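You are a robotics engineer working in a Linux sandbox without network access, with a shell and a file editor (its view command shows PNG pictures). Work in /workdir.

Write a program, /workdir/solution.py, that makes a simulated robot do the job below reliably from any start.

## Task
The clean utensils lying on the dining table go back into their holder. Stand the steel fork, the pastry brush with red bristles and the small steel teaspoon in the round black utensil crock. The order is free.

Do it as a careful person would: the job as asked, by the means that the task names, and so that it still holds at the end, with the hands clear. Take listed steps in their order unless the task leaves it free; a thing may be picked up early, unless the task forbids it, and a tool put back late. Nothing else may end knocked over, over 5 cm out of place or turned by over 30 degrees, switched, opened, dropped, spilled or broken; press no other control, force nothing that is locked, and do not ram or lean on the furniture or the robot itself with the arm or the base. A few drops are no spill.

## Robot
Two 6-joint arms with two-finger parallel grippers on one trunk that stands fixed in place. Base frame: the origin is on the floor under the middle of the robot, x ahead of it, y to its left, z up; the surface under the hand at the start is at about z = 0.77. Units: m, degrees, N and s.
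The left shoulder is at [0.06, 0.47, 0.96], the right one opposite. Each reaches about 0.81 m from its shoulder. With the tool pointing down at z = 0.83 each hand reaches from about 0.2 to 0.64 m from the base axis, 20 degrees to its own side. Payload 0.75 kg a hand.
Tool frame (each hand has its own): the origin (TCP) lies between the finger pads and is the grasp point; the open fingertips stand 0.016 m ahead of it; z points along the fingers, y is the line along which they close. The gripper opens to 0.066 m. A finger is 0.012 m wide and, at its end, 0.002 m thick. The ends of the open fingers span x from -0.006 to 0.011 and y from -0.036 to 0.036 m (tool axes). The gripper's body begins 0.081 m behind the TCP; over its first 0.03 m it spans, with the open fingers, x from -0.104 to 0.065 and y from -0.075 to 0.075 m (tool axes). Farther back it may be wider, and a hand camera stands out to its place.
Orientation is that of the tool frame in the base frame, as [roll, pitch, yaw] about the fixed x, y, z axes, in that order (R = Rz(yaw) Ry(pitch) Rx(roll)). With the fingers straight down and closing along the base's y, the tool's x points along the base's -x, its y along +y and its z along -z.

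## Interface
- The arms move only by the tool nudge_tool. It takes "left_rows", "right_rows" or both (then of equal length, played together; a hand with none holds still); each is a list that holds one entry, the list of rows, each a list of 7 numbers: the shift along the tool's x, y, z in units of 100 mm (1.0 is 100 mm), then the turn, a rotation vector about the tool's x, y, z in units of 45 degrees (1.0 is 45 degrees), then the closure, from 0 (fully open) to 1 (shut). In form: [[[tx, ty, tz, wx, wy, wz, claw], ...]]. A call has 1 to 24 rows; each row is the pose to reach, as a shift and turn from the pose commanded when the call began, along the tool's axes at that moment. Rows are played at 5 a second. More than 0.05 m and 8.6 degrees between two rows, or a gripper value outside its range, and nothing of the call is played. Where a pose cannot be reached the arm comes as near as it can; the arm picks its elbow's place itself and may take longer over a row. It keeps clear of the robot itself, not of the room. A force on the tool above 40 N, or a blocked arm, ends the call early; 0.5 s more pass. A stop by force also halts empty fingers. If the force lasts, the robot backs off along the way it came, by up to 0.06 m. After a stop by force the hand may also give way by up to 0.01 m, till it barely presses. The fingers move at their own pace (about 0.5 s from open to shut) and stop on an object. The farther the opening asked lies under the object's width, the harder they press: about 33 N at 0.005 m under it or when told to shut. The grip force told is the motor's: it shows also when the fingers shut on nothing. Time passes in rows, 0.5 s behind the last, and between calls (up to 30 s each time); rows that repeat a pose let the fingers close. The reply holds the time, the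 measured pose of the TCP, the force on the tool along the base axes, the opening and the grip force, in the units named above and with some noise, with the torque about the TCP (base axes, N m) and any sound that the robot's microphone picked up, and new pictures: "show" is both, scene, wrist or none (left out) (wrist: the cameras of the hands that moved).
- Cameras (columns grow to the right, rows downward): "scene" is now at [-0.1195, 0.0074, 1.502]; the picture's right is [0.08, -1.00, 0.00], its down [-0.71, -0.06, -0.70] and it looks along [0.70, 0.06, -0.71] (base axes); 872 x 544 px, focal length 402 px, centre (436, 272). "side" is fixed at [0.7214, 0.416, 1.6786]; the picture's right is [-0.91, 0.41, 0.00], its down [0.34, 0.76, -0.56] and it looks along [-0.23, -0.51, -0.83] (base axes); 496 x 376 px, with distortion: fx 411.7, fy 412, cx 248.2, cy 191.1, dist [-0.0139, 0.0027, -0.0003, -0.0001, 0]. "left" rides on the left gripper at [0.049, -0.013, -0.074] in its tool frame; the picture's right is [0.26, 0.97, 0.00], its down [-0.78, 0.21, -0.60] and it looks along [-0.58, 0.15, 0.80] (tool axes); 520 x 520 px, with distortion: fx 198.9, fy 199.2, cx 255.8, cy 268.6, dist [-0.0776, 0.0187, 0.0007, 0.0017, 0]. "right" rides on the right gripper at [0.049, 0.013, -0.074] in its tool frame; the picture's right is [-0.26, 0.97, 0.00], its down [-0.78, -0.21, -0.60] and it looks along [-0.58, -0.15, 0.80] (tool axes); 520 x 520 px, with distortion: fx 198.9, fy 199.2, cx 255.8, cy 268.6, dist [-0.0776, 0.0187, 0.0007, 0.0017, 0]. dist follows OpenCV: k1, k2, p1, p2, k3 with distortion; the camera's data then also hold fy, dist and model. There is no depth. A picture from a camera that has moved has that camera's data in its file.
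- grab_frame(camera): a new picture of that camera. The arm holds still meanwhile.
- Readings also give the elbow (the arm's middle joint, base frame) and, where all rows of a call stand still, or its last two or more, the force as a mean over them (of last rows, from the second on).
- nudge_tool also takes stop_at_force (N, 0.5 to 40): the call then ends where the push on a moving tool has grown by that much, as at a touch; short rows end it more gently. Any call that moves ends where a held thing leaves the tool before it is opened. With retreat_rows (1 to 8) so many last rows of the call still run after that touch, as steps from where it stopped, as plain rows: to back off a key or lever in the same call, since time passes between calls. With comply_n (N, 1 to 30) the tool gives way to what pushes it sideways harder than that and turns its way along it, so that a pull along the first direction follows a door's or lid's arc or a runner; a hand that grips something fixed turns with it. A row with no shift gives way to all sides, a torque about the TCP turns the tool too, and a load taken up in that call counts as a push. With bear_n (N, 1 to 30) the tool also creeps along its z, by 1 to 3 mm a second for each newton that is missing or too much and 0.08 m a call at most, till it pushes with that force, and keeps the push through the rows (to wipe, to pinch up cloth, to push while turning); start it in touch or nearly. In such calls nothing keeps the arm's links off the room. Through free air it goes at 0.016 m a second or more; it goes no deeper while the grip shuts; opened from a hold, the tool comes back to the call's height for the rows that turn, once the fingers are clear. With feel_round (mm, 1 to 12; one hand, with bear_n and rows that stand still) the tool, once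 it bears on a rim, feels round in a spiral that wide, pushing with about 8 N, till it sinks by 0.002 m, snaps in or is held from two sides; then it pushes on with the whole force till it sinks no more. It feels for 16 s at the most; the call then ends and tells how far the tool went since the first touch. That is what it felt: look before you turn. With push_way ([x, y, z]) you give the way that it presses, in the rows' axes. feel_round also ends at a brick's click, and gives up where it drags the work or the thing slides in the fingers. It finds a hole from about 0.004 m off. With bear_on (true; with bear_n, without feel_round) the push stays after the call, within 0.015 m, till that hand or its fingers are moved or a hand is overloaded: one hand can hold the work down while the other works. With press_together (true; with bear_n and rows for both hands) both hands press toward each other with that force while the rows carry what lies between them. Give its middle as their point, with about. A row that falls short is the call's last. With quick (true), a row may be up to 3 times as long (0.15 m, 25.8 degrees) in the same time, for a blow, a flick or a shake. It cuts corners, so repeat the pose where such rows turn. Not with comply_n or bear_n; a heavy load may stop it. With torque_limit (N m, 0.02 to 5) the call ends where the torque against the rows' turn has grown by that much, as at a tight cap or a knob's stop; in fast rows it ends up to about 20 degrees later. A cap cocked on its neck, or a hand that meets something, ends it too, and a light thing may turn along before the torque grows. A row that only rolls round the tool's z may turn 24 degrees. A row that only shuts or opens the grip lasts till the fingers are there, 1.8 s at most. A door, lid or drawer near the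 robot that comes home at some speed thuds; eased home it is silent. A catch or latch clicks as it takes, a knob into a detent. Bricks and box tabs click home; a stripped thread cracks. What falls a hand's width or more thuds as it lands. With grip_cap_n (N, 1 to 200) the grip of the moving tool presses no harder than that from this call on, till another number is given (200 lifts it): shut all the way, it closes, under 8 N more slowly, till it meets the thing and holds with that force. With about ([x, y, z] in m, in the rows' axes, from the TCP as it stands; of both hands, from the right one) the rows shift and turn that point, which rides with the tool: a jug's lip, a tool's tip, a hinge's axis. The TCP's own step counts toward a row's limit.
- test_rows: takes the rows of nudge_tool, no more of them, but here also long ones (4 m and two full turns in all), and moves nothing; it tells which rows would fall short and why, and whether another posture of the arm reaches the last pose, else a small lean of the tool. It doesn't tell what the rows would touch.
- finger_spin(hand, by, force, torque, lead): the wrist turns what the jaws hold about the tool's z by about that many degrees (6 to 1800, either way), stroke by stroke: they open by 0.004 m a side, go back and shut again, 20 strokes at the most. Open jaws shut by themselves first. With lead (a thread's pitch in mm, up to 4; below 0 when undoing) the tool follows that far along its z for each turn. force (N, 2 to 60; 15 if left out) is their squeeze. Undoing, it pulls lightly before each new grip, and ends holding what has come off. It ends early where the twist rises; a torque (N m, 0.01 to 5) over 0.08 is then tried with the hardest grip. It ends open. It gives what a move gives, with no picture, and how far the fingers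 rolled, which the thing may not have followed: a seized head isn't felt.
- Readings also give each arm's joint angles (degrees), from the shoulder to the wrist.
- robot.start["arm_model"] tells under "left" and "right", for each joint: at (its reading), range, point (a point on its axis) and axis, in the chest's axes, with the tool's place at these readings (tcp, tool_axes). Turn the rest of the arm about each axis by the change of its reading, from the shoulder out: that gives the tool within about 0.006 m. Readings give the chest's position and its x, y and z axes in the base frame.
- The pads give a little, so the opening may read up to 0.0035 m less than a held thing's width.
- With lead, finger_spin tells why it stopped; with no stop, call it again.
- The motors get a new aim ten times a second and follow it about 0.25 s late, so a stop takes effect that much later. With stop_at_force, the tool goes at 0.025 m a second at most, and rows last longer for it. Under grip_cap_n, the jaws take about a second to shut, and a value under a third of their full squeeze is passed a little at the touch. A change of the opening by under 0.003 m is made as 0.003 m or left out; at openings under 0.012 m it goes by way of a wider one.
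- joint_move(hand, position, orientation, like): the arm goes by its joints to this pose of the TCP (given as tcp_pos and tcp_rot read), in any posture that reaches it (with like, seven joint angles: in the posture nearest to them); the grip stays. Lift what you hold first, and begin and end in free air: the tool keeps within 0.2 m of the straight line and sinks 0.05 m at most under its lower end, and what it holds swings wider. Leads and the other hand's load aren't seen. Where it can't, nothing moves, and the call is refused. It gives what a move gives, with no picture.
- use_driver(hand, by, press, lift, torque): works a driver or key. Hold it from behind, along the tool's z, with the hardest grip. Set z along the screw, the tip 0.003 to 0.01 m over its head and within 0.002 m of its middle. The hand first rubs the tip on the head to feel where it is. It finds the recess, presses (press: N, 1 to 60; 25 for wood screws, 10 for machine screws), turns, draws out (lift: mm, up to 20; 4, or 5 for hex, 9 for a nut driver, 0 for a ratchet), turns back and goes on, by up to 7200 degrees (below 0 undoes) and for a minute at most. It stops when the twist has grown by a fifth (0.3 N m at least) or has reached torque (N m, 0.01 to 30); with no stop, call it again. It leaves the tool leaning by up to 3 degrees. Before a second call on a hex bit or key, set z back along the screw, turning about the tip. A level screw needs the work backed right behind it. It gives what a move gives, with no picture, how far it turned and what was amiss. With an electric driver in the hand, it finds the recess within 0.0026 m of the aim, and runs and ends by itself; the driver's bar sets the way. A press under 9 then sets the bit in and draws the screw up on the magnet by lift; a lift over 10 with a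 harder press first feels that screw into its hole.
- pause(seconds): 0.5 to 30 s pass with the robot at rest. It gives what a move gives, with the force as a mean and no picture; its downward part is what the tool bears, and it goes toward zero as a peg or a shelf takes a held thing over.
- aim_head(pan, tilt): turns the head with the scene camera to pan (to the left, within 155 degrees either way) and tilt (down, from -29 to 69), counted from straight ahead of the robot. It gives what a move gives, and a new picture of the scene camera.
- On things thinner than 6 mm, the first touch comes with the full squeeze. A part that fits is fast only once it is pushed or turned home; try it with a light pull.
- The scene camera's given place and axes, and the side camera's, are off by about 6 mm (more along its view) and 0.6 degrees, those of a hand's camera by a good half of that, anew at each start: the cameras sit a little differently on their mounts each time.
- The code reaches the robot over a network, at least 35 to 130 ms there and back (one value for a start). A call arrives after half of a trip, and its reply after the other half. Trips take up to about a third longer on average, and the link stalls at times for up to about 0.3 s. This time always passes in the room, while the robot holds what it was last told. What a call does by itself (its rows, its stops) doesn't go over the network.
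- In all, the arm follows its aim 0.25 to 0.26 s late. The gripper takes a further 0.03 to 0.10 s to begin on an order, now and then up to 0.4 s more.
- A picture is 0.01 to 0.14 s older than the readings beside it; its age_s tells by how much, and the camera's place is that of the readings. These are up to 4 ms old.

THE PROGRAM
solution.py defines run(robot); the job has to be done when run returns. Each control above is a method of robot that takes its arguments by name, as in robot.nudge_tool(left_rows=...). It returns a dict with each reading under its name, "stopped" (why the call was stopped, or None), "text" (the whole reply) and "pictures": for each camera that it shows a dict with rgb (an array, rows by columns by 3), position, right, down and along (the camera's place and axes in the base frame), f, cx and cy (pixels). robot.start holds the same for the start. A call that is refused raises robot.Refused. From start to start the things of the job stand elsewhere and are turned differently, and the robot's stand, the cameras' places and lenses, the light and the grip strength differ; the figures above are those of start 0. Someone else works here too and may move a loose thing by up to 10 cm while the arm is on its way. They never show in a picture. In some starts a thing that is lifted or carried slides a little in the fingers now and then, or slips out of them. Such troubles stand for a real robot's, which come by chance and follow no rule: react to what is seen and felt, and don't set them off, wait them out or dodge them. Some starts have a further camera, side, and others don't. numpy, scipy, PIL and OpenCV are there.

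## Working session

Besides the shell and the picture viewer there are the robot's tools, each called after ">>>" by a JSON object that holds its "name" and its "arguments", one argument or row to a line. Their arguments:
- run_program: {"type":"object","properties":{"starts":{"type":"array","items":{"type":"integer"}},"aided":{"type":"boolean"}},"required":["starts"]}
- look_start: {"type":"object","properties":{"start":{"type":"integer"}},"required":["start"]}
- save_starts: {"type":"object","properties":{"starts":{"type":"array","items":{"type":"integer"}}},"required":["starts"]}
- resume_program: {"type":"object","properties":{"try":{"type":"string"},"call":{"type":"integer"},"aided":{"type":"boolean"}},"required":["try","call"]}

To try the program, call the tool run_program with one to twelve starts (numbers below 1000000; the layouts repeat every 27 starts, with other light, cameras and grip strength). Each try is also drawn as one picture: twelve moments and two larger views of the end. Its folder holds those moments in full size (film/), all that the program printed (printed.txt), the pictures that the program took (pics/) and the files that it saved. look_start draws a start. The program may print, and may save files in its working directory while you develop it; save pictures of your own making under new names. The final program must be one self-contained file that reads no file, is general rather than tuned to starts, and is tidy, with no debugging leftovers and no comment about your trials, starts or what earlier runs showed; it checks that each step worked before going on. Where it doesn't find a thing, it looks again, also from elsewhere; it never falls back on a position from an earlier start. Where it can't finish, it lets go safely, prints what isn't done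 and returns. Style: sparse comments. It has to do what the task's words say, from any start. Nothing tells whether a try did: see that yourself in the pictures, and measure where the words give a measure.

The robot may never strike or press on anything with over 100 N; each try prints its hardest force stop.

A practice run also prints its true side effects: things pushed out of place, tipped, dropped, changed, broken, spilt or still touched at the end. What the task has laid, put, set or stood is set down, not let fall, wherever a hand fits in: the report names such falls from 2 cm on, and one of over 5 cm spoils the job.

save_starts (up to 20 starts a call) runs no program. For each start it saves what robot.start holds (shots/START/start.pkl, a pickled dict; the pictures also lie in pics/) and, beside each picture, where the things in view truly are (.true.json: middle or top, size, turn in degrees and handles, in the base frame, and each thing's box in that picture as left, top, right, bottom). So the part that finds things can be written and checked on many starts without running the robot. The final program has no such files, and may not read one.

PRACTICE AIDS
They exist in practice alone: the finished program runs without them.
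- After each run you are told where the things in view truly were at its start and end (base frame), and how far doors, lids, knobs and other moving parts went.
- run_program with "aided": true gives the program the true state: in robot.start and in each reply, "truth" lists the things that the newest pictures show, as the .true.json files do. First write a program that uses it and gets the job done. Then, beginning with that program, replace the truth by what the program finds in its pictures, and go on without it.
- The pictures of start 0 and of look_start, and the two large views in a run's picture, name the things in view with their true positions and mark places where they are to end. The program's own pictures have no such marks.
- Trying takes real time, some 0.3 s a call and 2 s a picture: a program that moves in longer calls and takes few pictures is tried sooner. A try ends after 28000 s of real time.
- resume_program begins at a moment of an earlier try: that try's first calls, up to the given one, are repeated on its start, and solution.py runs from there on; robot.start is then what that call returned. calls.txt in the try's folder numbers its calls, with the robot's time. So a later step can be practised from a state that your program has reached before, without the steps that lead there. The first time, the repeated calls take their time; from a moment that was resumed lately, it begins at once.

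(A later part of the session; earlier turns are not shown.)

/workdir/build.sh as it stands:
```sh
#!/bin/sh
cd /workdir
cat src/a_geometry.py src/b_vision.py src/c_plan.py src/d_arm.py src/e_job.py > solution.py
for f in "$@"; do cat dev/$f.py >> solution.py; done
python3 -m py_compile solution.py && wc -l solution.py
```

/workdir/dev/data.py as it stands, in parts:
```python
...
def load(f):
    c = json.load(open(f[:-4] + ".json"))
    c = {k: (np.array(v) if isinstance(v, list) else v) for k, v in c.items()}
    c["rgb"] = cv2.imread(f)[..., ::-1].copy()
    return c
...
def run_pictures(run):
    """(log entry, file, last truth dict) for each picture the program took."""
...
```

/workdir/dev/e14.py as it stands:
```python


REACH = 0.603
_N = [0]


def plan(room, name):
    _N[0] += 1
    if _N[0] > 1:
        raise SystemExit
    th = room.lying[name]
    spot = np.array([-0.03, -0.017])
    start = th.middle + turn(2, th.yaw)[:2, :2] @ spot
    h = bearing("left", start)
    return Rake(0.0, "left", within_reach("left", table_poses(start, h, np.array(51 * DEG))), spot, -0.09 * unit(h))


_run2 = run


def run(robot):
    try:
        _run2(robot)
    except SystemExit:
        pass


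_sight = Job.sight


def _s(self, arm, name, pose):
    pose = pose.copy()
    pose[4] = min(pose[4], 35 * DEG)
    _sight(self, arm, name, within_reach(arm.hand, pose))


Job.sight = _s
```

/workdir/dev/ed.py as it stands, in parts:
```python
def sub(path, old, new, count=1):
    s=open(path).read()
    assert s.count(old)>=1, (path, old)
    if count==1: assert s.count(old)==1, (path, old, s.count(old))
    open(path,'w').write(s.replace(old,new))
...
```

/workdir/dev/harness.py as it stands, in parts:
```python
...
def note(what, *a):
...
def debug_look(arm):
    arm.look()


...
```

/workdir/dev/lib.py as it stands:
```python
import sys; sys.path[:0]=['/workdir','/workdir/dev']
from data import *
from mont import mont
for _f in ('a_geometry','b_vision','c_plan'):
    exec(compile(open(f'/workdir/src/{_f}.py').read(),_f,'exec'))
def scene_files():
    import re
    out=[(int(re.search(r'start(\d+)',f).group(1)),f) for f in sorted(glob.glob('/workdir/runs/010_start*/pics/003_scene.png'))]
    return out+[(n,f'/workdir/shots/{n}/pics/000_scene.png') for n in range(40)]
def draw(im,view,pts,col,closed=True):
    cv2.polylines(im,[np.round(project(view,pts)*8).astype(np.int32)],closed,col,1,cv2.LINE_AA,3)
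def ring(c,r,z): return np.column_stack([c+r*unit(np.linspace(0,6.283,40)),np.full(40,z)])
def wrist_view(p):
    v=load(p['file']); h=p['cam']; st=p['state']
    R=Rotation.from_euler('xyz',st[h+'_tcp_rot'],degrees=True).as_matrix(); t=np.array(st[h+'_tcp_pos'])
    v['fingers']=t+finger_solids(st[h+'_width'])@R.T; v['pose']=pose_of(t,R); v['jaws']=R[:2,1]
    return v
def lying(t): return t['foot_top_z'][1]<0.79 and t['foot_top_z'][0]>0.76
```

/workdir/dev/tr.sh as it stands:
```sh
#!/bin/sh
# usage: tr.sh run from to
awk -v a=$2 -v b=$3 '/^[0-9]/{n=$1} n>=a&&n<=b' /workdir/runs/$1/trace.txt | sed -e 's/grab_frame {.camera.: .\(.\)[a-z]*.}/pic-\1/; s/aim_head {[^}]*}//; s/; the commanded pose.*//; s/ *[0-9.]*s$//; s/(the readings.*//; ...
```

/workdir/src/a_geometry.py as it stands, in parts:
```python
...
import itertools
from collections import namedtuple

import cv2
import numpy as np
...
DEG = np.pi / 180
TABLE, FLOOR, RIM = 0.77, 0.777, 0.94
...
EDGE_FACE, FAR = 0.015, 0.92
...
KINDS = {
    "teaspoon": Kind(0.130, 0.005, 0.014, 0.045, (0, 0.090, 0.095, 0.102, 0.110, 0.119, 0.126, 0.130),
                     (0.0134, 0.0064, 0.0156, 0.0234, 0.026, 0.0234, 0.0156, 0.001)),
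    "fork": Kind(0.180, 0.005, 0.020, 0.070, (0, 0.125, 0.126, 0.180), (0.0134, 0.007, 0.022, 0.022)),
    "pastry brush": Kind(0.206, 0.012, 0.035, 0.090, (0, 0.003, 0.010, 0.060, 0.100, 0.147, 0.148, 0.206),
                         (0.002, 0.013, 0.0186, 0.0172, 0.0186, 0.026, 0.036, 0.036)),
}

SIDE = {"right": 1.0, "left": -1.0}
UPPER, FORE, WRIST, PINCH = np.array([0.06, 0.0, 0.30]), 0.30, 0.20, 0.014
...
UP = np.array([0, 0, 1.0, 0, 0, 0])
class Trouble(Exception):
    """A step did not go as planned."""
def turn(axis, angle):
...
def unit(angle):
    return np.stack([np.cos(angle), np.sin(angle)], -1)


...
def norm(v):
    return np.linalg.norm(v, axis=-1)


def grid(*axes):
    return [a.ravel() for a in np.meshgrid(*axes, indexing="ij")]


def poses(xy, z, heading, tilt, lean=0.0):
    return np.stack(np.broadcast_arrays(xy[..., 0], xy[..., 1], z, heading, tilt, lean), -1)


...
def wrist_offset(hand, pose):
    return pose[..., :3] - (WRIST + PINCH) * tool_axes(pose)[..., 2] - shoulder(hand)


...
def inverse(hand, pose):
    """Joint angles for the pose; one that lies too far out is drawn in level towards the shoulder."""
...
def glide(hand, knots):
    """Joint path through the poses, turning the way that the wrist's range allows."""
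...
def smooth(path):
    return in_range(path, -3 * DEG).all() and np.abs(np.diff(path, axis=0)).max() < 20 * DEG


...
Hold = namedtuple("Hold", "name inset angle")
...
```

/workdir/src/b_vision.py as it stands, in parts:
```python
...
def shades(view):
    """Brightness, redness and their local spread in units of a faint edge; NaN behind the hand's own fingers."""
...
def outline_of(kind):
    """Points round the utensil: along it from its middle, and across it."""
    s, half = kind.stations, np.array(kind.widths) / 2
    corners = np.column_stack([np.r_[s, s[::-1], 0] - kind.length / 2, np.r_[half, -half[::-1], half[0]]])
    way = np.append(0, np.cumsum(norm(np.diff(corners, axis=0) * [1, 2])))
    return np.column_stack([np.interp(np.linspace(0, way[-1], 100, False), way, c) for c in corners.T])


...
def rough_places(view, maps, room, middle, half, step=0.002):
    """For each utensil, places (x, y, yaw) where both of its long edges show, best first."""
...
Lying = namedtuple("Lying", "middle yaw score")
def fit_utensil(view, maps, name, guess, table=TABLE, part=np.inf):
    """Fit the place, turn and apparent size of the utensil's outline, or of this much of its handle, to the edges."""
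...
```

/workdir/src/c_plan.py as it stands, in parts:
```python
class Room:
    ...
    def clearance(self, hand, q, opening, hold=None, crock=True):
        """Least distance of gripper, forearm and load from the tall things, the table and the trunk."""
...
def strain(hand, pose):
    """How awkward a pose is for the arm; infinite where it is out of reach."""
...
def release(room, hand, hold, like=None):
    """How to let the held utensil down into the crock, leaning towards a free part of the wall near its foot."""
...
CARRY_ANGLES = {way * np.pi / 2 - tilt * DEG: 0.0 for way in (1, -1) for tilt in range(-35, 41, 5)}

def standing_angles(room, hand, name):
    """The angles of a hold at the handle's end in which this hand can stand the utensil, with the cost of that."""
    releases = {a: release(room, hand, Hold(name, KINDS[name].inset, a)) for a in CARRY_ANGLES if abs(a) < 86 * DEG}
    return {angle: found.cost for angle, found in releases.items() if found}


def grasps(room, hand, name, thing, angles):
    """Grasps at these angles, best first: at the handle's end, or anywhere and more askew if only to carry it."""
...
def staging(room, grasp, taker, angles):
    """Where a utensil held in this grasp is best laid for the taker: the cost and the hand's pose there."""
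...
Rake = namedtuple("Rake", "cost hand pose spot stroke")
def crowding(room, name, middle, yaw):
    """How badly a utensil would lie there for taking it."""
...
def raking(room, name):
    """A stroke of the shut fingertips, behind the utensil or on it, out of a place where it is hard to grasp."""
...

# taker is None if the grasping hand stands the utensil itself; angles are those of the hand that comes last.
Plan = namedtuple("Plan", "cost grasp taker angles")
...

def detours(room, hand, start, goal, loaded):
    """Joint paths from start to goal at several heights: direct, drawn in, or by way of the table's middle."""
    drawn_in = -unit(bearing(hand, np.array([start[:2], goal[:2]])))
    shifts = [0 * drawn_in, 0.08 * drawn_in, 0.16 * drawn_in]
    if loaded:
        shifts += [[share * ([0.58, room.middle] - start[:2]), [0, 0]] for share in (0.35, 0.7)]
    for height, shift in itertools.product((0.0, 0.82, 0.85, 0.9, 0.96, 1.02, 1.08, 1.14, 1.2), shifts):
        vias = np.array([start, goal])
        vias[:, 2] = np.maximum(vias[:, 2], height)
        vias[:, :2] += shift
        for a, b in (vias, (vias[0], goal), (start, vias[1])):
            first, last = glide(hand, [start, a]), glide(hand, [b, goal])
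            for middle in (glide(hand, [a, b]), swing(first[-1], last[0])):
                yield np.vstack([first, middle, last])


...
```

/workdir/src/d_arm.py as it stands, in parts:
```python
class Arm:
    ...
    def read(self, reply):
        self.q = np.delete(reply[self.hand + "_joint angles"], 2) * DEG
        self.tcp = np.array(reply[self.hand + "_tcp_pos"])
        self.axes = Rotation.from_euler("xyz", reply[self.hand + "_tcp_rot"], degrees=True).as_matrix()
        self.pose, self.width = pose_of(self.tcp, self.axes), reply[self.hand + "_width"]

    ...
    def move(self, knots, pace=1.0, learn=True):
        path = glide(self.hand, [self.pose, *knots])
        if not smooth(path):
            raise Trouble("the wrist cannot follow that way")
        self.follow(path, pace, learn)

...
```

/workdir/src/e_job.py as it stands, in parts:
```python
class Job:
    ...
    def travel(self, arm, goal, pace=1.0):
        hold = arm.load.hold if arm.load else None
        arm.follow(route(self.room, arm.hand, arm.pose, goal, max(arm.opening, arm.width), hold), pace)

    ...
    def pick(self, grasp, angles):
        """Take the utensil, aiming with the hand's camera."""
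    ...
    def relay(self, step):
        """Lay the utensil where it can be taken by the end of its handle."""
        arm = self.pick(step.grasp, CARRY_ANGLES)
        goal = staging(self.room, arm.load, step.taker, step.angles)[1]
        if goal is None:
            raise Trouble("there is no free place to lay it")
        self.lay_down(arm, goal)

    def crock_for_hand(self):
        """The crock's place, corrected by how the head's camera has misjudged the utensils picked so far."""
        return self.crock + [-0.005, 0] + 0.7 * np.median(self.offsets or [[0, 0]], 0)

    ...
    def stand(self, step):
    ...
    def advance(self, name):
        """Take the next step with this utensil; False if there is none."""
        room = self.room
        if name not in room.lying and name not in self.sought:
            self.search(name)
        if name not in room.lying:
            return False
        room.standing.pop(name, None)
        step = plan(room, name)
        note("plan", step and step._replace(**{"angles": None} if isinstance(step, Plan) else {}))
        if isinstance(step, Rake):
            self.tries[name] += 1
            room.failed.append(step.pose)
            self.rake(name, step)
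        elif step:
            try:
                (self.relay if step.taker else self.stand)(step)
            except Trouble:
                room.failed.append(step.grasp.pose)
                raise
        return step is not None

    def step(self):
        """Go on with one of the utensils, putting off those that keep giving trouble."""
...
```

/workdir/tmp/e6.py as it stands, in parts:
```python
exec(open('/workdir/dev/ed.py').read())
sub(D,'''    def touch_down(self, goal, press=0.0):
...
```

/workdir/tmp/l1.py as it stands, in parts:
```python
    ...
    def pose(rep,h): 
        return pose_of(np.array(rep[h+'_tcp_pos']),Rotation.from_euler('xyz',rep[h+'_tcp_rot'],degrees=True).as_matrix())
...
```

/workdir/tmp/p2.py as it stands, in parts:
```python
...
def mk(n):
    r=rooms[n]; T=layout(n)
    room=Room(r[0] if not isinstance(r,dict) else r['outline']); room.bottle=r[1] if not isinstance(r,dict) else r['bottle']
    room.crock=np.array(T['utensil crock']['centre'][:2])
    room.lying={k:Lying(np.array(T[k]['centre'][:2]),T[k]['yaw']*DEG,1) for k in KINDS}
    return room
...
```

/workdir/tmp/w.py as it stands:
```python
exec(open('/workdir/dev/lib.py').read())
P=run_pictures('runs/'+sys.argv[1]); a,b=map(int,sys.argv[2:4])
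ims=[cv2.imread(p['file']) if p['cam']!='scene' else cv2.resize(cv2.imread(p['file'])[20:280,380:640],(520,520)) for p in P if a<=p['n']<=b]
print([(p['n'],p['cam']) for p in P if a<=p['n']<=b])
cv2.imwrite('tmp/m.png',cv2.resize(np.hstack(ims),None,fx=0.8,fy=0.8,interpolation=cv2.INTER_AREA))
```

```bash
cd /workdir; dev/tr.sh 044_start611 0 40;  python3 tmp/w.py 044_start611 2 100
```

```text
1 survey te [0.784, 0.279, 0.772] y63 z[0.77, 0.775]
# survey [ 0.6685 -0.1385] {te(0.796 0.279 y60 s0.53) fo(0.476 0.009 y67 s0.58) pa(0.489 0.149 y172 s0.59)} 0.6694
# plan 0.0000 left [0.7937 0.2454 0.7759 h-17 t51] [-0.03 -0.017] [-0.0861 0.0264]
2 advance>rake>_s>sight>travel l t50 r13 [0.5383 0.3392 0.9760] h-11 t23.0 l0.2 F18 w0.0659 g0
3 advance>rake>_s>sight>travel l t53 r13 [0.7458 0.2600 0.8543] h-17 t33.6 l-0.1 F11 w0.0659 g0 miss [ -2.9 0.9 -11.6] 
4 advance>rake>_s>sight>look pic-l te [0.784, 0.279, 0.772] y63 z[0.77, 0.775]
# sight None
5 clear_hands>travel l t58 r13 [0.5388 0.3379 0.9622] h-12 t22.0 l0.2 F9 w0.0659 g0
6 clear_hands>travel l t61 r13 [0.2697 0.4497 1.1181] h-0 t0.5 l-0.2 F10 w0.0659 g0 miss [-0.3 -0.3 -1.9] 
7 clear_hands>rest_at>hop l t62 r0 [0.2692 0.4501 1.1179] h-0 t-0.1 l-0.0 F9 w0.0659 g0
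8 survey te [0.784, 0.279, 0.772] y63 z[0.77, 0.775]
# survey [ 0.6685 -0.1385] {te(0.796 0.279 y60 s0.53) fo(0.476 0.009 y67 s0.59) pa(0.489 0.149 y172 s0.59)} 0.6683
[(4, 'left'), (8, 'scene')]
```

View /workdir/tmp/m.png

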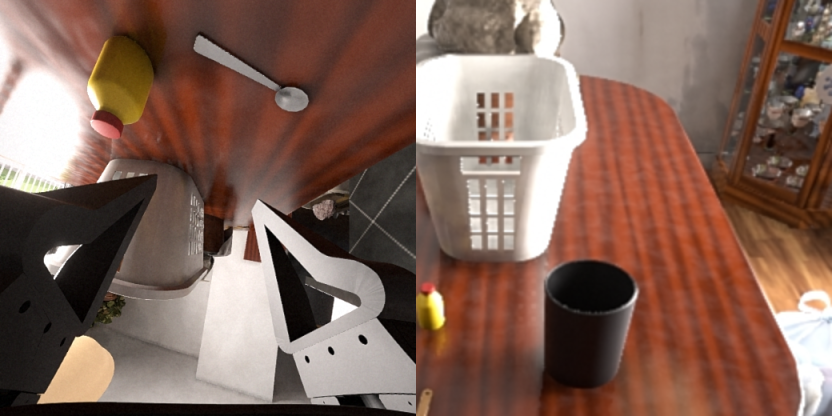

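```bash
cd /workdir; cat > tmp/q3.py <<'E'
exec(open('/workdir/tmp/p2.py').read().split("if __name__")[0])
P=[p for p in run_pictures('runs/044_start611') if p['cam']=='left']
v=wrist_view(P[0]); room=mk(17); room.lying={'teaspoon':Lying(np.array([0.796,0.279]),60*DEG,1)}
maps=shades(v)
im=cv2.imread(P[0]['file'])
def lay(th,z=TABLE+0.003): return np.insert(th.middle+outline_of(KINDS['teaspoon'])@turn(2,-th.yaw)[:2,:2],2,z,-1)
draw(im,v,lay(Lying(np.array([0.784,0.279]),63*DEG,1)),(0,255,0))
for place in rough_places(v,maps,room,np.array([0.796,0.279]),0.07)['teaspoon'][:6]:
    f=fit_utensil(v,maps,'teaspoon',place); print(np.round(place,3),f)
    draw(im,v,lay(Lying(np.array(place[:2]),place[2],0)),(255,0,0))
cv2.imwrite('tmp/m.png',cv2.resize(im,None,fx=2,fy=2))
print(v['position'],v['along'])
E
python3 tmp/q3.py
```

```text
[0.716 0.271 4.259] Lying(middle=array([0.71731834, 0.26973565]), yaw=np.float64(4.2149701435663065), score=np.float64(0.2926542245844932))
[0.72  0.28  1.117] Lying(middle=array([0.71855017, 0.27988177]), yaw=np.float64(1.1388273369263), score=np.float64(0.2409675692251911))
[0.703 0.252 4.189] Lying(middle=array([0.70174106, 0.2493999 ]), yaw=np.float64(4.201880174176349), score=np.float64(0.24783542313091714))
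[0.706 0.258 0.977] Lying(middle=array([0.71348211, 0.26105958]), yaw=np.float64(1.143190660056286), score=np.float64(0.24421089393950868))
[0.87  0.228 3.281] Lying(middle=array([0.87184725, 0.22777907]), yaw=np.float64(3.3117622556592403), score=np.float64(0.18971560161560774))
[0.736 0.314 1.047] Lying(middle=array([0.73204608, 0.31108458]), yaw=np.float64(1.1388273369263002), score=np.float64(0.20669880828754972))
[0.6579 0.2734 0.8997] [ 0.9288 -0.1238 -0.3494]
```

View /workdir/tmp/m.png

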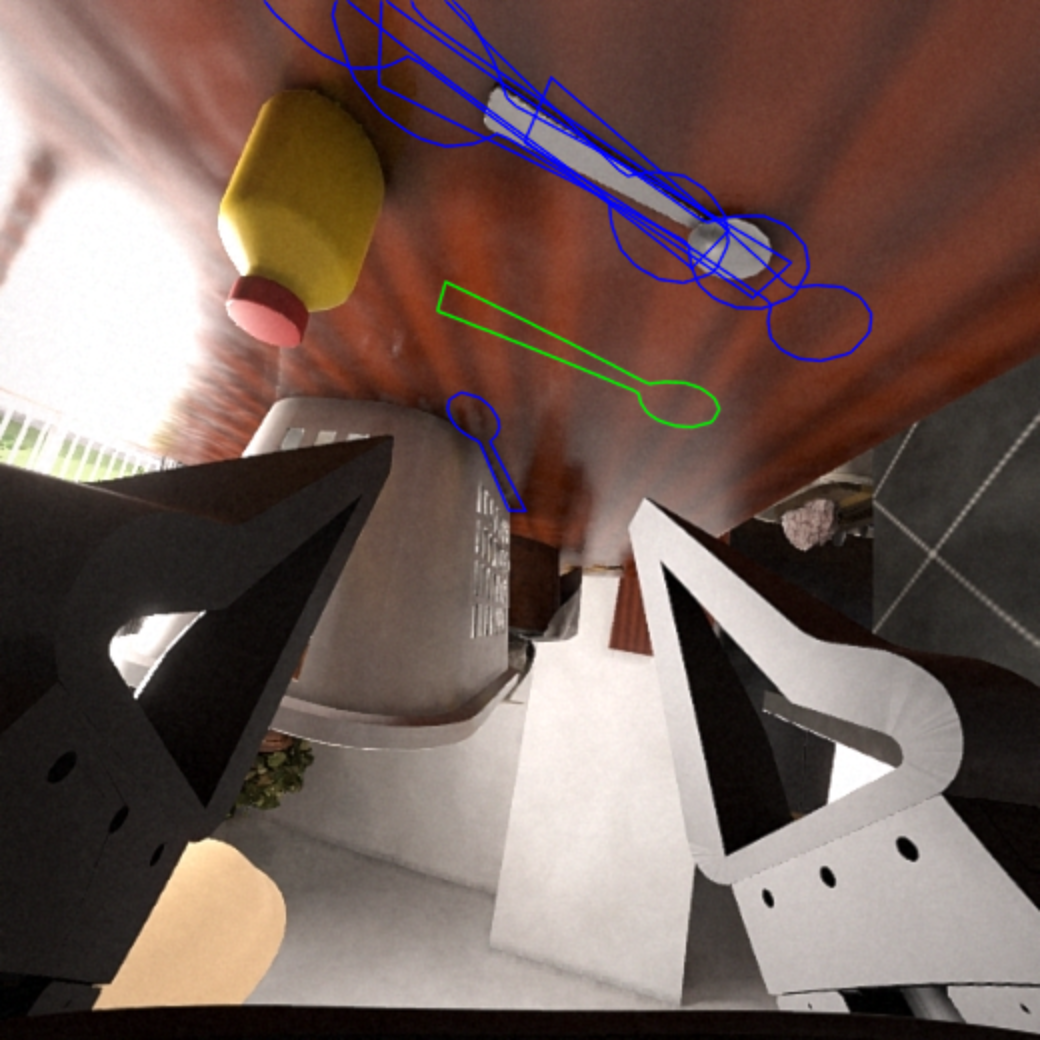

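```bash
cd /workdir; cat dev/data.py; cat > tmp/q4.py <<'E'
exec(open('/workdir/tmp/p2.py').read().split("if __name__")[0])
def lay(th,z=TABLE+0.003): return np.insert(th.middle+outline_of(KINDS['teaspoon'])@turn(2,-th.yaw)[:2,:2],2,z,-1)
ims=[]
A=Lying(np.array([0.772,0.314]),82*DEG,1); B=Lying(np.array([0.784,0.279]),63*DEG,1); C=Lying(np.array([0.708,0.308]),71*DEG,1)
import glob,json
for f,th in [('runs/041_start611/pics/006_left.png',C),('runs/041_start611/pics/038_left.png',A),('runs/041_start611/pics/040_left.png',A),('runs/043_start611/pics/031_left.png',B),(glob.glob('runs/044_start611/pics/*left.png')[0],B),('runs/041_start611/pics/158_left.png',A)]:
    v=load(f); im=cv2.imread(f); draw(im,v,lay(th),(0,255,0)); ims.append(im); print(f,v['position'],v['along'],json.load(open(f[:-3]+'json')).get('age_s'))
cv2.imwrite('tmp/m.png',np.vstack([np.hstack(ims[:3]),np.hstack(ims[3:])]))
E
python3 tmp/q4.py; ls runs/044_start611/pics
```

```text
import json, glob, pickle, cv2, numpy as np
def load(f):
    c = json.load(open(f[:-4] + ".json"))
    c = {k: (np.array(v) if isinstance(v, list) else v) for k, v in c.items()}
    c["rgb"] = cv2.imread(f)[..., ::-1].copy()
    return c
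def layout(n):
    T = {}
    for f in glob.glob(f'/workdir/shots/{n % 27}/pics/*.true.json'):
        for t in json.load(open(f))['things']: T[t['name']] = t
    return T
def run_pictures(run):
    """(log entry, file, last truth dict) for each picture the program took."""
    import os
    L = pickle.load(open(run + '/log.pkl', 'rb'))
    files = sorted(f for f in glob.glob(run + '/pics/*.png') if not os.path.basename(f).startswith('000'))
    shots = [e for e in L if e['name'] in ('grab_frame', 'aim_head')]
    out = []
    if len(files) > len(shots): files = files[-len(shots):]
    for e, f in zip(shots, files):
        cam = e['kw'].get('camera', 'scene')
        assert f.endswith(cam + '.png'), (f, cam)
        T = e['reply'].get('truth') or []
        T = T['things'] if isinstance(T, dict) else T
        prev = [x for x in L[:e['n']] if 'left_tcp_pos' in x['reply']]
        out.append(dict(e, file=f, cam=cam, truth={t['name']: t for t in T}, state=prev[-1]['reply'] if prev else None))
    return out
runs/041_start611/pics/006_left.png [0.6504 0.3371 0.9049] [ 0.8963 -0.3413 -0.2831] 0.041
runs/041_start611/pics/038_left.png [0.6967 0.3821 0.8896] [ 0.9881 -0.1034 -0.1138] 0.05
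runs/041_start611/pics/040_left.png [0.6815 0.3736 0.8282] [ 0.9883 -0.1046 -0.1115] 0.038
runs/043_start611/pics/031_left.png [0.6965 0.2616 0.8797] [ 0.9878 -0.1449 -0.0568] 0.021
runs/044_start611/pics/032_left.png [0.6579 0.2734 0.8997] [ 0.9288 -0.1238 -0.3494] 0.052
runs/041_start611/pics/158_left.png [0.6795 0.3553 0.8284] [ 0.989  -0.1052 -0.104 ] 0.04
027_scene.json
027_scene.png
028_scene.json
028_scene.png
032_left.json
032_left.png
037_scene.json
037_scene.png
```

View /workdir/tmp/m.png

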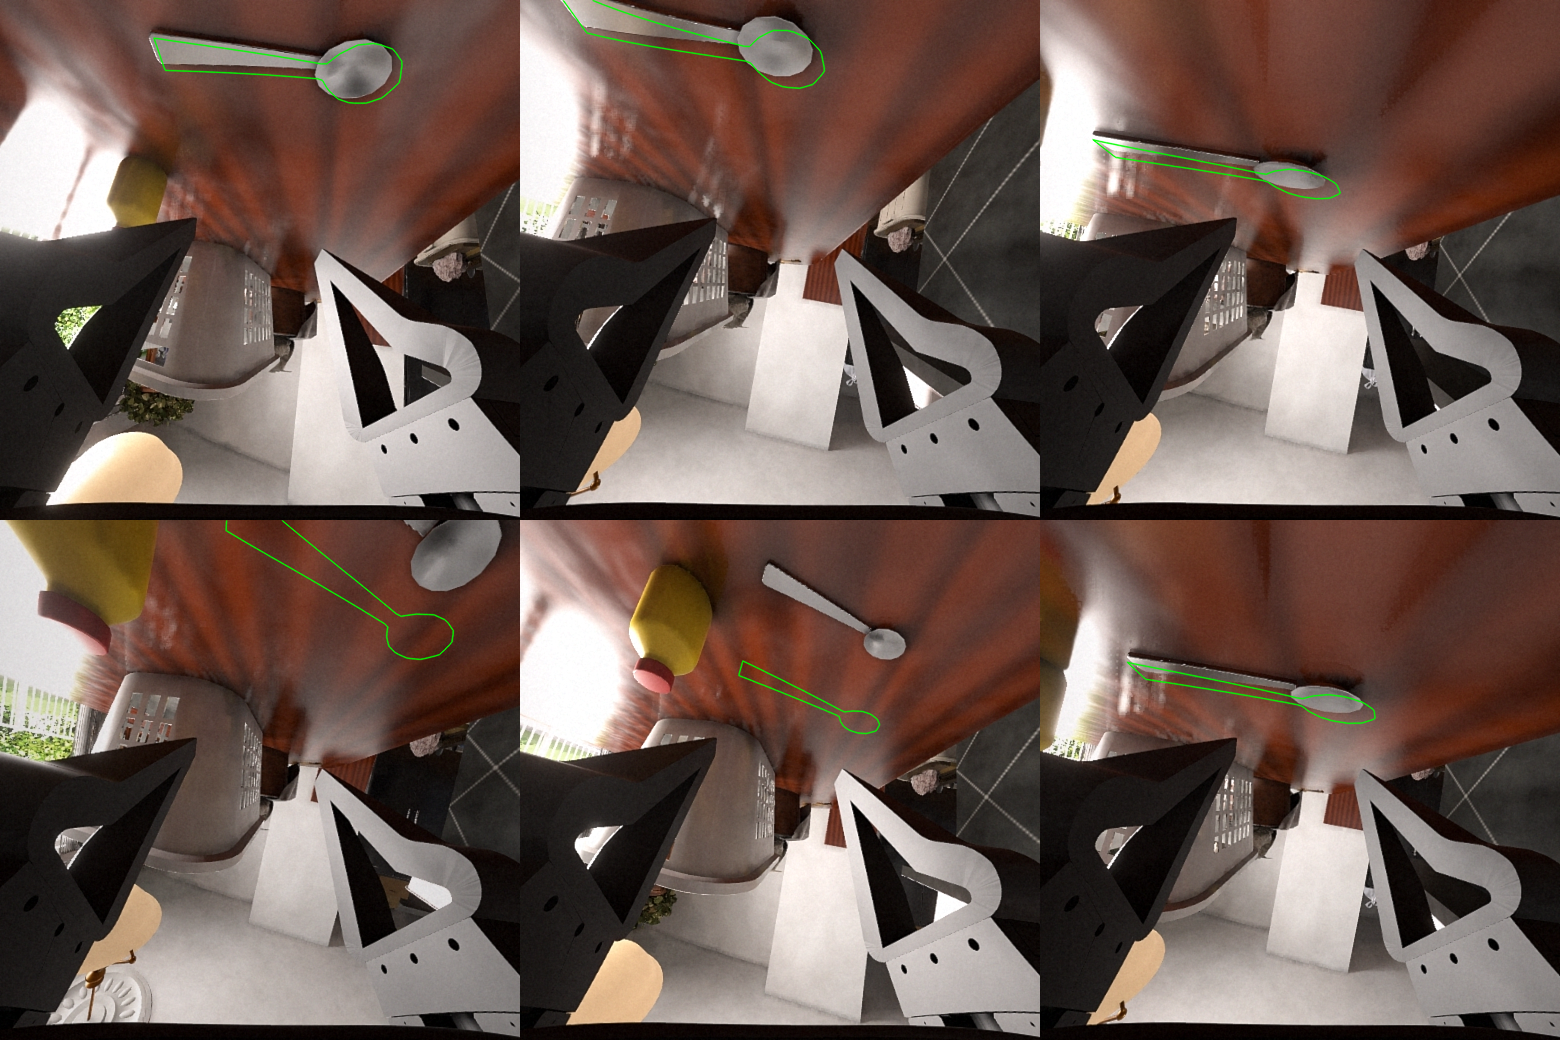

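```bash
cd /workdir; sed -i 's/^REACH = 0.603/REACH = 0.597/' dev/e14.py; ./build.sh harness e14
```

```text
1402 solution.py
```

>>> {"name": "resume_program", "arguments": {
  "try": "042_start611",
  "call": 19,
  "aided": true
}}

```text
start 611: the program ran to its end; ended at 75 s after 16 calls; force stops 1, the hardest at 40 N; side effects: none; picture: runs/045_start611/film.png
truly, at the start (base frame, m): teaspoon middle [0.708, 0.308, 0.772], turned 71.0 degrees; utensil crock middle [0.657, -0.135, 0.855], turned 13.0 degrees; pastry brush middle [0.476, 0.15, 0.776], turned 172.0 degrees; fork middle [0.473, 0.013, 0.772], turned 67.0 degrees
truly, at the end (base frame, m): teaspoon middle [0.784, 0.279, 0.772], turned 63.0 degrees; utensil crock middle [0.657, -0.135, 0.855], turned 13.0 degrees; pastry brush middle [0.476, 0.15, 0.776], turned 172.0 degrees; fork middle [0.473, 0.013, 0.772], turned 67.0 degrees
teaspoon: the wrist cannot follow that way
```

```bash
cd /workdir; dev/tr.sh 045_start611 0 40;  python3 tmp/w.py 045_start611 2 100
```

```text
1 survey te [0.784, 0.279, 0.772] y63 z[0.77, 0.775]
# survey [ 0.6685 -0.1385] {te(0.796 0.279 y60 s0.53) fo(0.476 0.009 y67 s0.58) pa(0.489 0.149 y172 s0.59)} 0.6694
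# plan 0.0000 left [0.7879 0.2471 0.7759 h-17 t51] [-0.03 -0.017] [-0.0861 0.0264]
2 advance>rake>_s>sight>travel l t50 r13 [0.5262 0.3434 0.9807] h-11 t22.3 l0.3 F16 w0.0659 g0
3 advance>rake>_s>sight>travel l t54 r13 [0.7454 0.2597 0.8742] h-17 t35.9 l-0.0 F6 w0.0659 g0 miss [ 2.5 -1.2 8.2] 
4 advance>rake>_s>sight>look pic-l te [0.784, 0.279, 0.772] y63 z[0.77, 0.775]
# sight (0.782 0.282 y63 s0.57)
5 advance>rake>close_in>move l t58 r14 [0.7852 0.2465 0.8069] h-17 t51.1 l-0.2 F9 w0.0659 g0 miss [-1. -0.5 1. ] 
6 advance>rake>close_in>look_closely>look pic-l te [0.784, 0.279, 0.772] y63 z[0.77, 0.775]
# closely (0.786 0.277 y65 s0.42)
7 advance>rake>grip l t60 r3 [0.7839 0.2466 0.8023] h-17 t50.5 l-0.4 F28 w0.0000 g22
8 advance>rake>settle>move l t61 r3 [0.7834 0.2462 0.7928] h-17 t50.1 l0.1 F29 w0.0000 g23 miss [-4.6 3. -1.1] 
9 advance>rake>settle>move l t62 r3 [0.7840 0.2449 0.7940] h-17 t50.8 l-0.5 F12 w0.0000 g23 miss [-4. 1.7 0. ] 
10 clear_hands>grip l t64 r3 [0.7840 0.2454 0.7933] h-17 t50.8 l-0.2 F8 w0.0301 g0
11 clear_hands>move l t66 r8 [0.7798 0.2453 0.8409] h-17 t49.9 l-0.8 F15 w0.0301 g0 miss [-4.2 -0.1 -2.4] 
12 clear_hands>travel l t67 r13 [0.7770 0.2463 0.8504] h-17 t50.1 l-0.6 F31 w0.0301 g0 stopped in row 3 (left hand): the force on the tool passed its limit at 40 N 
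13 clear_hands>travel>hop l t68 r0 [0.7569 0.2517 0.8675] h-17 t49.0 l-1.0 F35 w0.0301 g0
14 clear_hands>travel l t73 r22 [0.2713 0.4496 1.1182] h0 t-0.7 l-0.1 F8 w0.0301 g0 miss [ 1.3 -0.4 -1.8] 
15 clear_hands>rest_at>hop l t74 r0 [0.2718 0.4497 1.1179] h0 t-0.6 l0.0 F13 w0.0301 g0
16 survey te [0.784, 0.279, 0.772] y63 z[0.77, 0.775]
# survey [ 0.6685 -0.1385] {te(0.796 0.279 y60 s0.53) fo(0.476 0.009 y67 s0.58) pa(0.489 0.149 y172 s0.59)} 0.6691
[(4, 'left'), (6, 'left'), (16, 'scene')]
```

```bash
cd /workdir; cat dev/ed.py; python3 - <<'E'
exec(open('/workdir/dev/ed.py').read())
s=open(C).read()
a=s.index('# taker is None if the grasping hand stands'); b=s.index('def detours(')
new='''def fetching(room, name, hand, hold):
    """A stroke of a held tool that hangs down behind a utensil which the fingers cannot get at."""
    thing, drop = room.lying[name], KINDS[hold.name].length - hold.inset
    ways = thing.yaw + np.array([-120, -105, -90, -75, -60, 60, 75, 90, 105, 120]) * DEG
    way, heading, slant = grid(ways, np.arange(0, 360, 10) * DEG, np.arange(-25, 26, 5) * DEG)
    start, stroke = thing.middle - 0.04 * unit(way), 0.17 * unit(way)
    held = start - drop * np.sin(slant)[:, None] * unit(heading)
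    first, last = [poses(xy, TABLE + drop * np.cos(slant), heading, slant - hold.angle) for xy in (held, held + stroke)]
    cost = crowding(room, name, thing.middle + 0.6 * stroke, np.array(thing.yaw)) + 2 * np.cos(way - thing.yaw) ** 2
    # The tool has to trail, so that it gives way in the fingers where it meets the table.
    cost += ((slant * np.cos(heading - way) + 15 * DEG) / (10 * DEG)) ** 2 + strain(hand, first) + strain(hand, last)
    for k in np.argsort(cost)[:30]:
        if np.isfinite(cost[k]) and start[k, 0] < FAR - 0.04:
            path = glide(hand, [first[k] + 0.04 * UP, first[k], last[k], last[k] + 0.06 * UP])
            if smooth(path) and room.clearance(hand, path, 0.02, hold).min() > 0.015:
                return Rake(cost[k], hand, first[k], None, stroke[k])
    return None


# taker is None if the grasping hand goes on with the utensil itself; angles are those of the hand that comes last.
Plan = namedtuple("Plan", "cost grasp taker angles")
RELAY_COST, TWO_RELAYS_COST = 2.0, 15.0


def taking(room, name, use):
    """The easiest way to hold a utensil by its end for a use: at once, or by laying it where it can be taken well."""
    thing = room.lying[name]
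    carries = {hand: grasps(room, hand, name, thing, CARRY_ANGLES) for hand in SIDE}
    takers = {hand: angles for hand in SIDE if (angles := holding_angles(hand, name, use))}
    plans = [Plan(grasp.cost, grasp, None, angles)
             for hand, angles in takers.items() for grasp in grasps(room, hand, name, thing, angles)[:1]]
    for hand, (taker, angles) in itertools.product(SIDE, takers.items()):
        options = {}
        for grasp in carries[hand]:
            options.setdefault((grasp.hold.angle > 0, round(grasp.pose[4] / (25 * DEG))), grasp)
        for grasp in list(options.values())[:4]:
            if grasp.cost + RELAY_COST + min(angles.values()) < min([p.cost for p in plans], default=np.inf):
                cost = grasp.cost + RELAY_COST + staging(room, grasp, taker, angles)[0]
                plans.append(Plan(cost, grasp, taker, angles))
                if hand != taker and cost > TWO_RELAYS_COST:
                    cost = grasp.cost + TWO_RELAYS_COST + staging(room, grasp, taker, CARRY_ANGLES)[0]
                    plans.append(Plan(cost, grasp, taker, CARRY_ANGLES))
    return min((p for p in plans if np.isfinite(p.cost)), key=lambda p: p.cost, default=None)


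def plan(room, name):
    """The easiest next step for a utensil: to take it, to rake it free, or to take the tool that can fetch it."""
    carries = [grasp for hand in SIDE for grasp in grasps(room, hand, name, room.lying[name], CARRY_ANGLES)[:1]]
    easiest = min((grasp.cost for grasp in carries), default=np.inf)
    rake = raking(room, name) if easiest > 7 else None
    if easiest > 12 and (rake is None or rake.cost > 2) and name != TOOL and TOOL in room.lying:
        if step := taking(room, TOOL, partial(fetching, room, name)):
            return step
    return rake if rake and rake.cost < easiest - 5 else taking(room, name, partial(release, room))


'''
open(C,'w').write(s[:a]+new+s[b:])
sub(C,'''def standing_angles(room, hand, name):
    """The angles of a hold at the handle's end in which this hand can stand the utensil, with the cost of that."""
    releases = {a: release(room, hand, Hold(name, KINDS[name].inset, a)) for a in CARRY_ANGLES if abs(a) < 86 * DEG}
    return {angle: found.cost for angle, found in releases.items() if found}
''','''def holding_angles(hand, name, use):
    """The angles of a hold at the handle's end in which this hand can use the utensil, with the cost of that."""
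    uses = {a: use(hand, Hold(name, KINDS[name].inset, a)) for a in CARRY_ANGLES if abs(a) < 86 * DEG}
    return {angle: found.cost for angle, found in uses.items() if found}
''')
sub(A,'from collections import namedtuple\n','from collections import namedtuple\nfrom functools import partial\n')
sub(A,'''0.036, 0.036)),
}
''','''0.036, 0.036)),
}
TOOL = "pastry brush"
''')
sub(E,'''    def crock_for_hand(self):''','''    def fetch(self, name, step):
        """Draw the utensil near with the tool, which is put back afterwards."""
        arm = self.pick(step.grasp, step.angles)
        rake = fetching(self.room, name, arm.hand, arm.load.hold)
        note("fetch", rake, arm.load.hold)
        if rake is None:
            raise Trouble("it is beyond the tool's reach")
        self.travel(arm, rake.pose + 0.04 * UP, 0.7)
        arm.move([rake.pose + 0.01 * UP], 0.3)
        debug_look(arm)
        stroke, low = np.pad(rake.stroke, (0, 4)), rake.pose - 0.008 * UP
        arm.move([low + 0.1 * stroke, low + stroke], 0.25, False)
        debug_look(arm)
        arm.move([arm.pose + 0.06 * UP], 0.4, False)

    def crock_for_hand(self):''')
sub(E,'''                (self.relay if step.taker else self.stand)(step)
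''','''                if step.taker:
                    self.relay(step)
                elif step.grasp.hold.name == name:
                    self.stand(step)
                else:
                    self.tries[name] += 1
                    self.fetch(name, step)
''')
E
grep -n standing_angles -r src tmp/p2.py dev/*.py
cat > tmp/q1.py <<'E'
exec(open('/workdir/tmp/p2.py').read().split("if __name__")[0])
for xy,yaw in (([0.83,0.3],67),([0.804,0.342],67),([0.796,0.279],60),([0.783,0.316],81),([0.76,0.32],67),([0.74,0.315],67)):
    room=mk(17); room.lying['teaspoon']=Lying(np.array(xy),yaw*DEG,1)
    t0=time.time(); p=plan(room,'teaspoon'); print(xy,'%.1fs'%(time.time()-t0), p and round(p.cost,1), type(p).__name__)
    if isinstance(p,Plan):
        g=p.grasp; print('   ',g.hand,round(g.cost,1),g.hold.name,round(g.hold.angle/DEG),p.taker,{round(a/DEG):round(float(c),1) for a,c in p.angles.items()})
        a=min(p.angles,key=p.angles.get); r=fetching(room,'teaspoon',p.taker or g.hand,Hold(TOOL,0.035,a)); print('   ',np.round(r.pose[:3],3),np.round(r.pose[3:]/DEG),round(a/DEG),np.round(r.stroke,3),np.round(inverse(r.hand,r.pose)/DEG),norm(wrist_offset(r.hand,r.pose)))
E
python3 tmp/q1.py
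```

```text
def sub(path, old, new, count=1):
    s=open(path).read()
    assert s.count(old)>=1, (path, old)
    if count==1: assert s.count(old)==1, (path, old, s.count(old))
    open(path,'w').write(s.replace(old,new))
def cut(path, start, end, new=""):
    s=open(path).read(); i=s.index(start); j=s.index(end,i) if end else len(s)
    open(path,'w').write(s[:i]+new+s[j:])
A,B,C,D,E=[f'/workdir/src/{n}.py' for n in ('a_geometry','b_vision','c_plan','d_arm','e_job')]
[0.83, 0.3] 1.3s 7.7 Plan
    left 0.0 pastry brush -85 left {85: 9.3, 80: 6.3, 75: 5.6, 70: 5.4, 65: 5.2, 60: 5.2, 55: 5.1, 50: 5.1, -55: 5.4, -60: 5.4, -65: 5.5, -70: 5.8, -75: 6.2, -80: 6.9, -85: 10.4}
    [0.796 0.272 0.925] [190. -75.   0.] 50 [-0.156  0.066] [ 24.  61.  44. -85.  33. -87.] 0.5816500650328199
[0.804, 0.342] 1.3s 5.4 Plan
    left 0.0 pastry brush -85 left {85: 3.9, 80: 3.7, 75: 3.3, 70: 3.1, 65: 2.9, 60: 2.9, 55: 2.9, 50: 2.9, -55: 3.1, -60: 3.1, -65: 3.2, -70: 3.4, -75: 3.6, -80: 4.2, -85: 4.8}
    [0.789 0.316 0.931] [200. -80.   0.] 60 [-0.168  0.024] [ 23.  60.  47. -94.  42. -75.] 0.5766542609199179
[0.796, 0.279] 1.2s 5.6 Plan
    left 0.0 pastry brush -85 left {85: 4.4, 80: 3.7, 75: 3.4, 70: 3.2, 65: 3.2, 60: 3.1, 55: 3.1, 50: 3.1, -55: 3.3, -60: 3.3, -65: 3.4, -70: 3.5, -75: 3.7, -80: 4.0, -85: 4.8}
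    [0.777 0.258 0.931] [190. -75.   0.] 55 [-0.164  0.044] [ 26.  57.  51. -89.  34. -81.] 0.570562930429111
[0.783, 0.316] 1.2s 4.4 Plan
    left 0.0 pastry brush -85 left {85: 2.7, 80: 2.5, 75: 2.3, 70: 2.1, 65: 2.0, 60: 1.9, 55: 1.9, 50: 1.8, -55: 2.1, -60: 2.1, -65: 2.3, -70: 2.4, -75: 2.6, -80: 2.8, -85: 3.2}
    [0.778 0.347 0.931] [140. -70.   0.] 50 [-0.168  0.027] [-1. 53. 53. 79. 39. 88.] 0.5654018629272309
[0.76, 0.32] 1.1s 3.6 Plan
    left 0.0 pastry brush -85 left {85: 1.6, 80: 1.5, 75: 1.3, 70: 1.2, 65: 1.2, 60: 1.1, 55: 1.0, 50: 1.0, -55: 1.2, -60: 1.3, -65: 1.4, -70: 1.5, -75: 1.6, -80: 1.7, -85: 2.0}
    [0.763 0.333 0.935] [140. -65.   0.] 50 [-0.156  0.066] [ 1. 49. 57. 70. 37. 96.] 0.5583521554331655
[0.74, 0.315] 0.1s 1.7 Rake
```

```bash
cd /workdir; ./build.sh harness
```

```text
1415 solution.py
```

>>> {"name": "resume_program", "arguments": {
  "try": "042_start611",
  "call": 19,
  "aided": true
}}

```text
start 611: the program ran to its end; ended at 524 s after 219 calls; force stops 0; side effects: none; picture: runs/046_start611/film.png
truly, at the start (base frame, m): teaspoon middle [0.708, 0.308, 0.772], turned 71.0 degrees; utensil crock middle [0.657, -0.135, 0.855], turned 13.0 degrees; pastry brush middle [0.476, 0.15, 0.776], turned 172.0 degrees; fork middle [0.473, 0.013, 0.772], turned 67.0 degrees
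truly, at the end (base frame, m): teaspoon middle [0.7, -0.131, 0.837], turned -172.0 degrees; utensil crock middle [0.657, -0.135, 0.855], turned 13.0 degrees; pastry brush middle [0.626, -0.176, 0.876], turned 70.0 degrees; fork middle [0.659, -0.096, 0.861], turned -129.0 degrees
teaspoon: the fingers missed it
The teaspoon, the fork and the pastry brush are in the crock.
```

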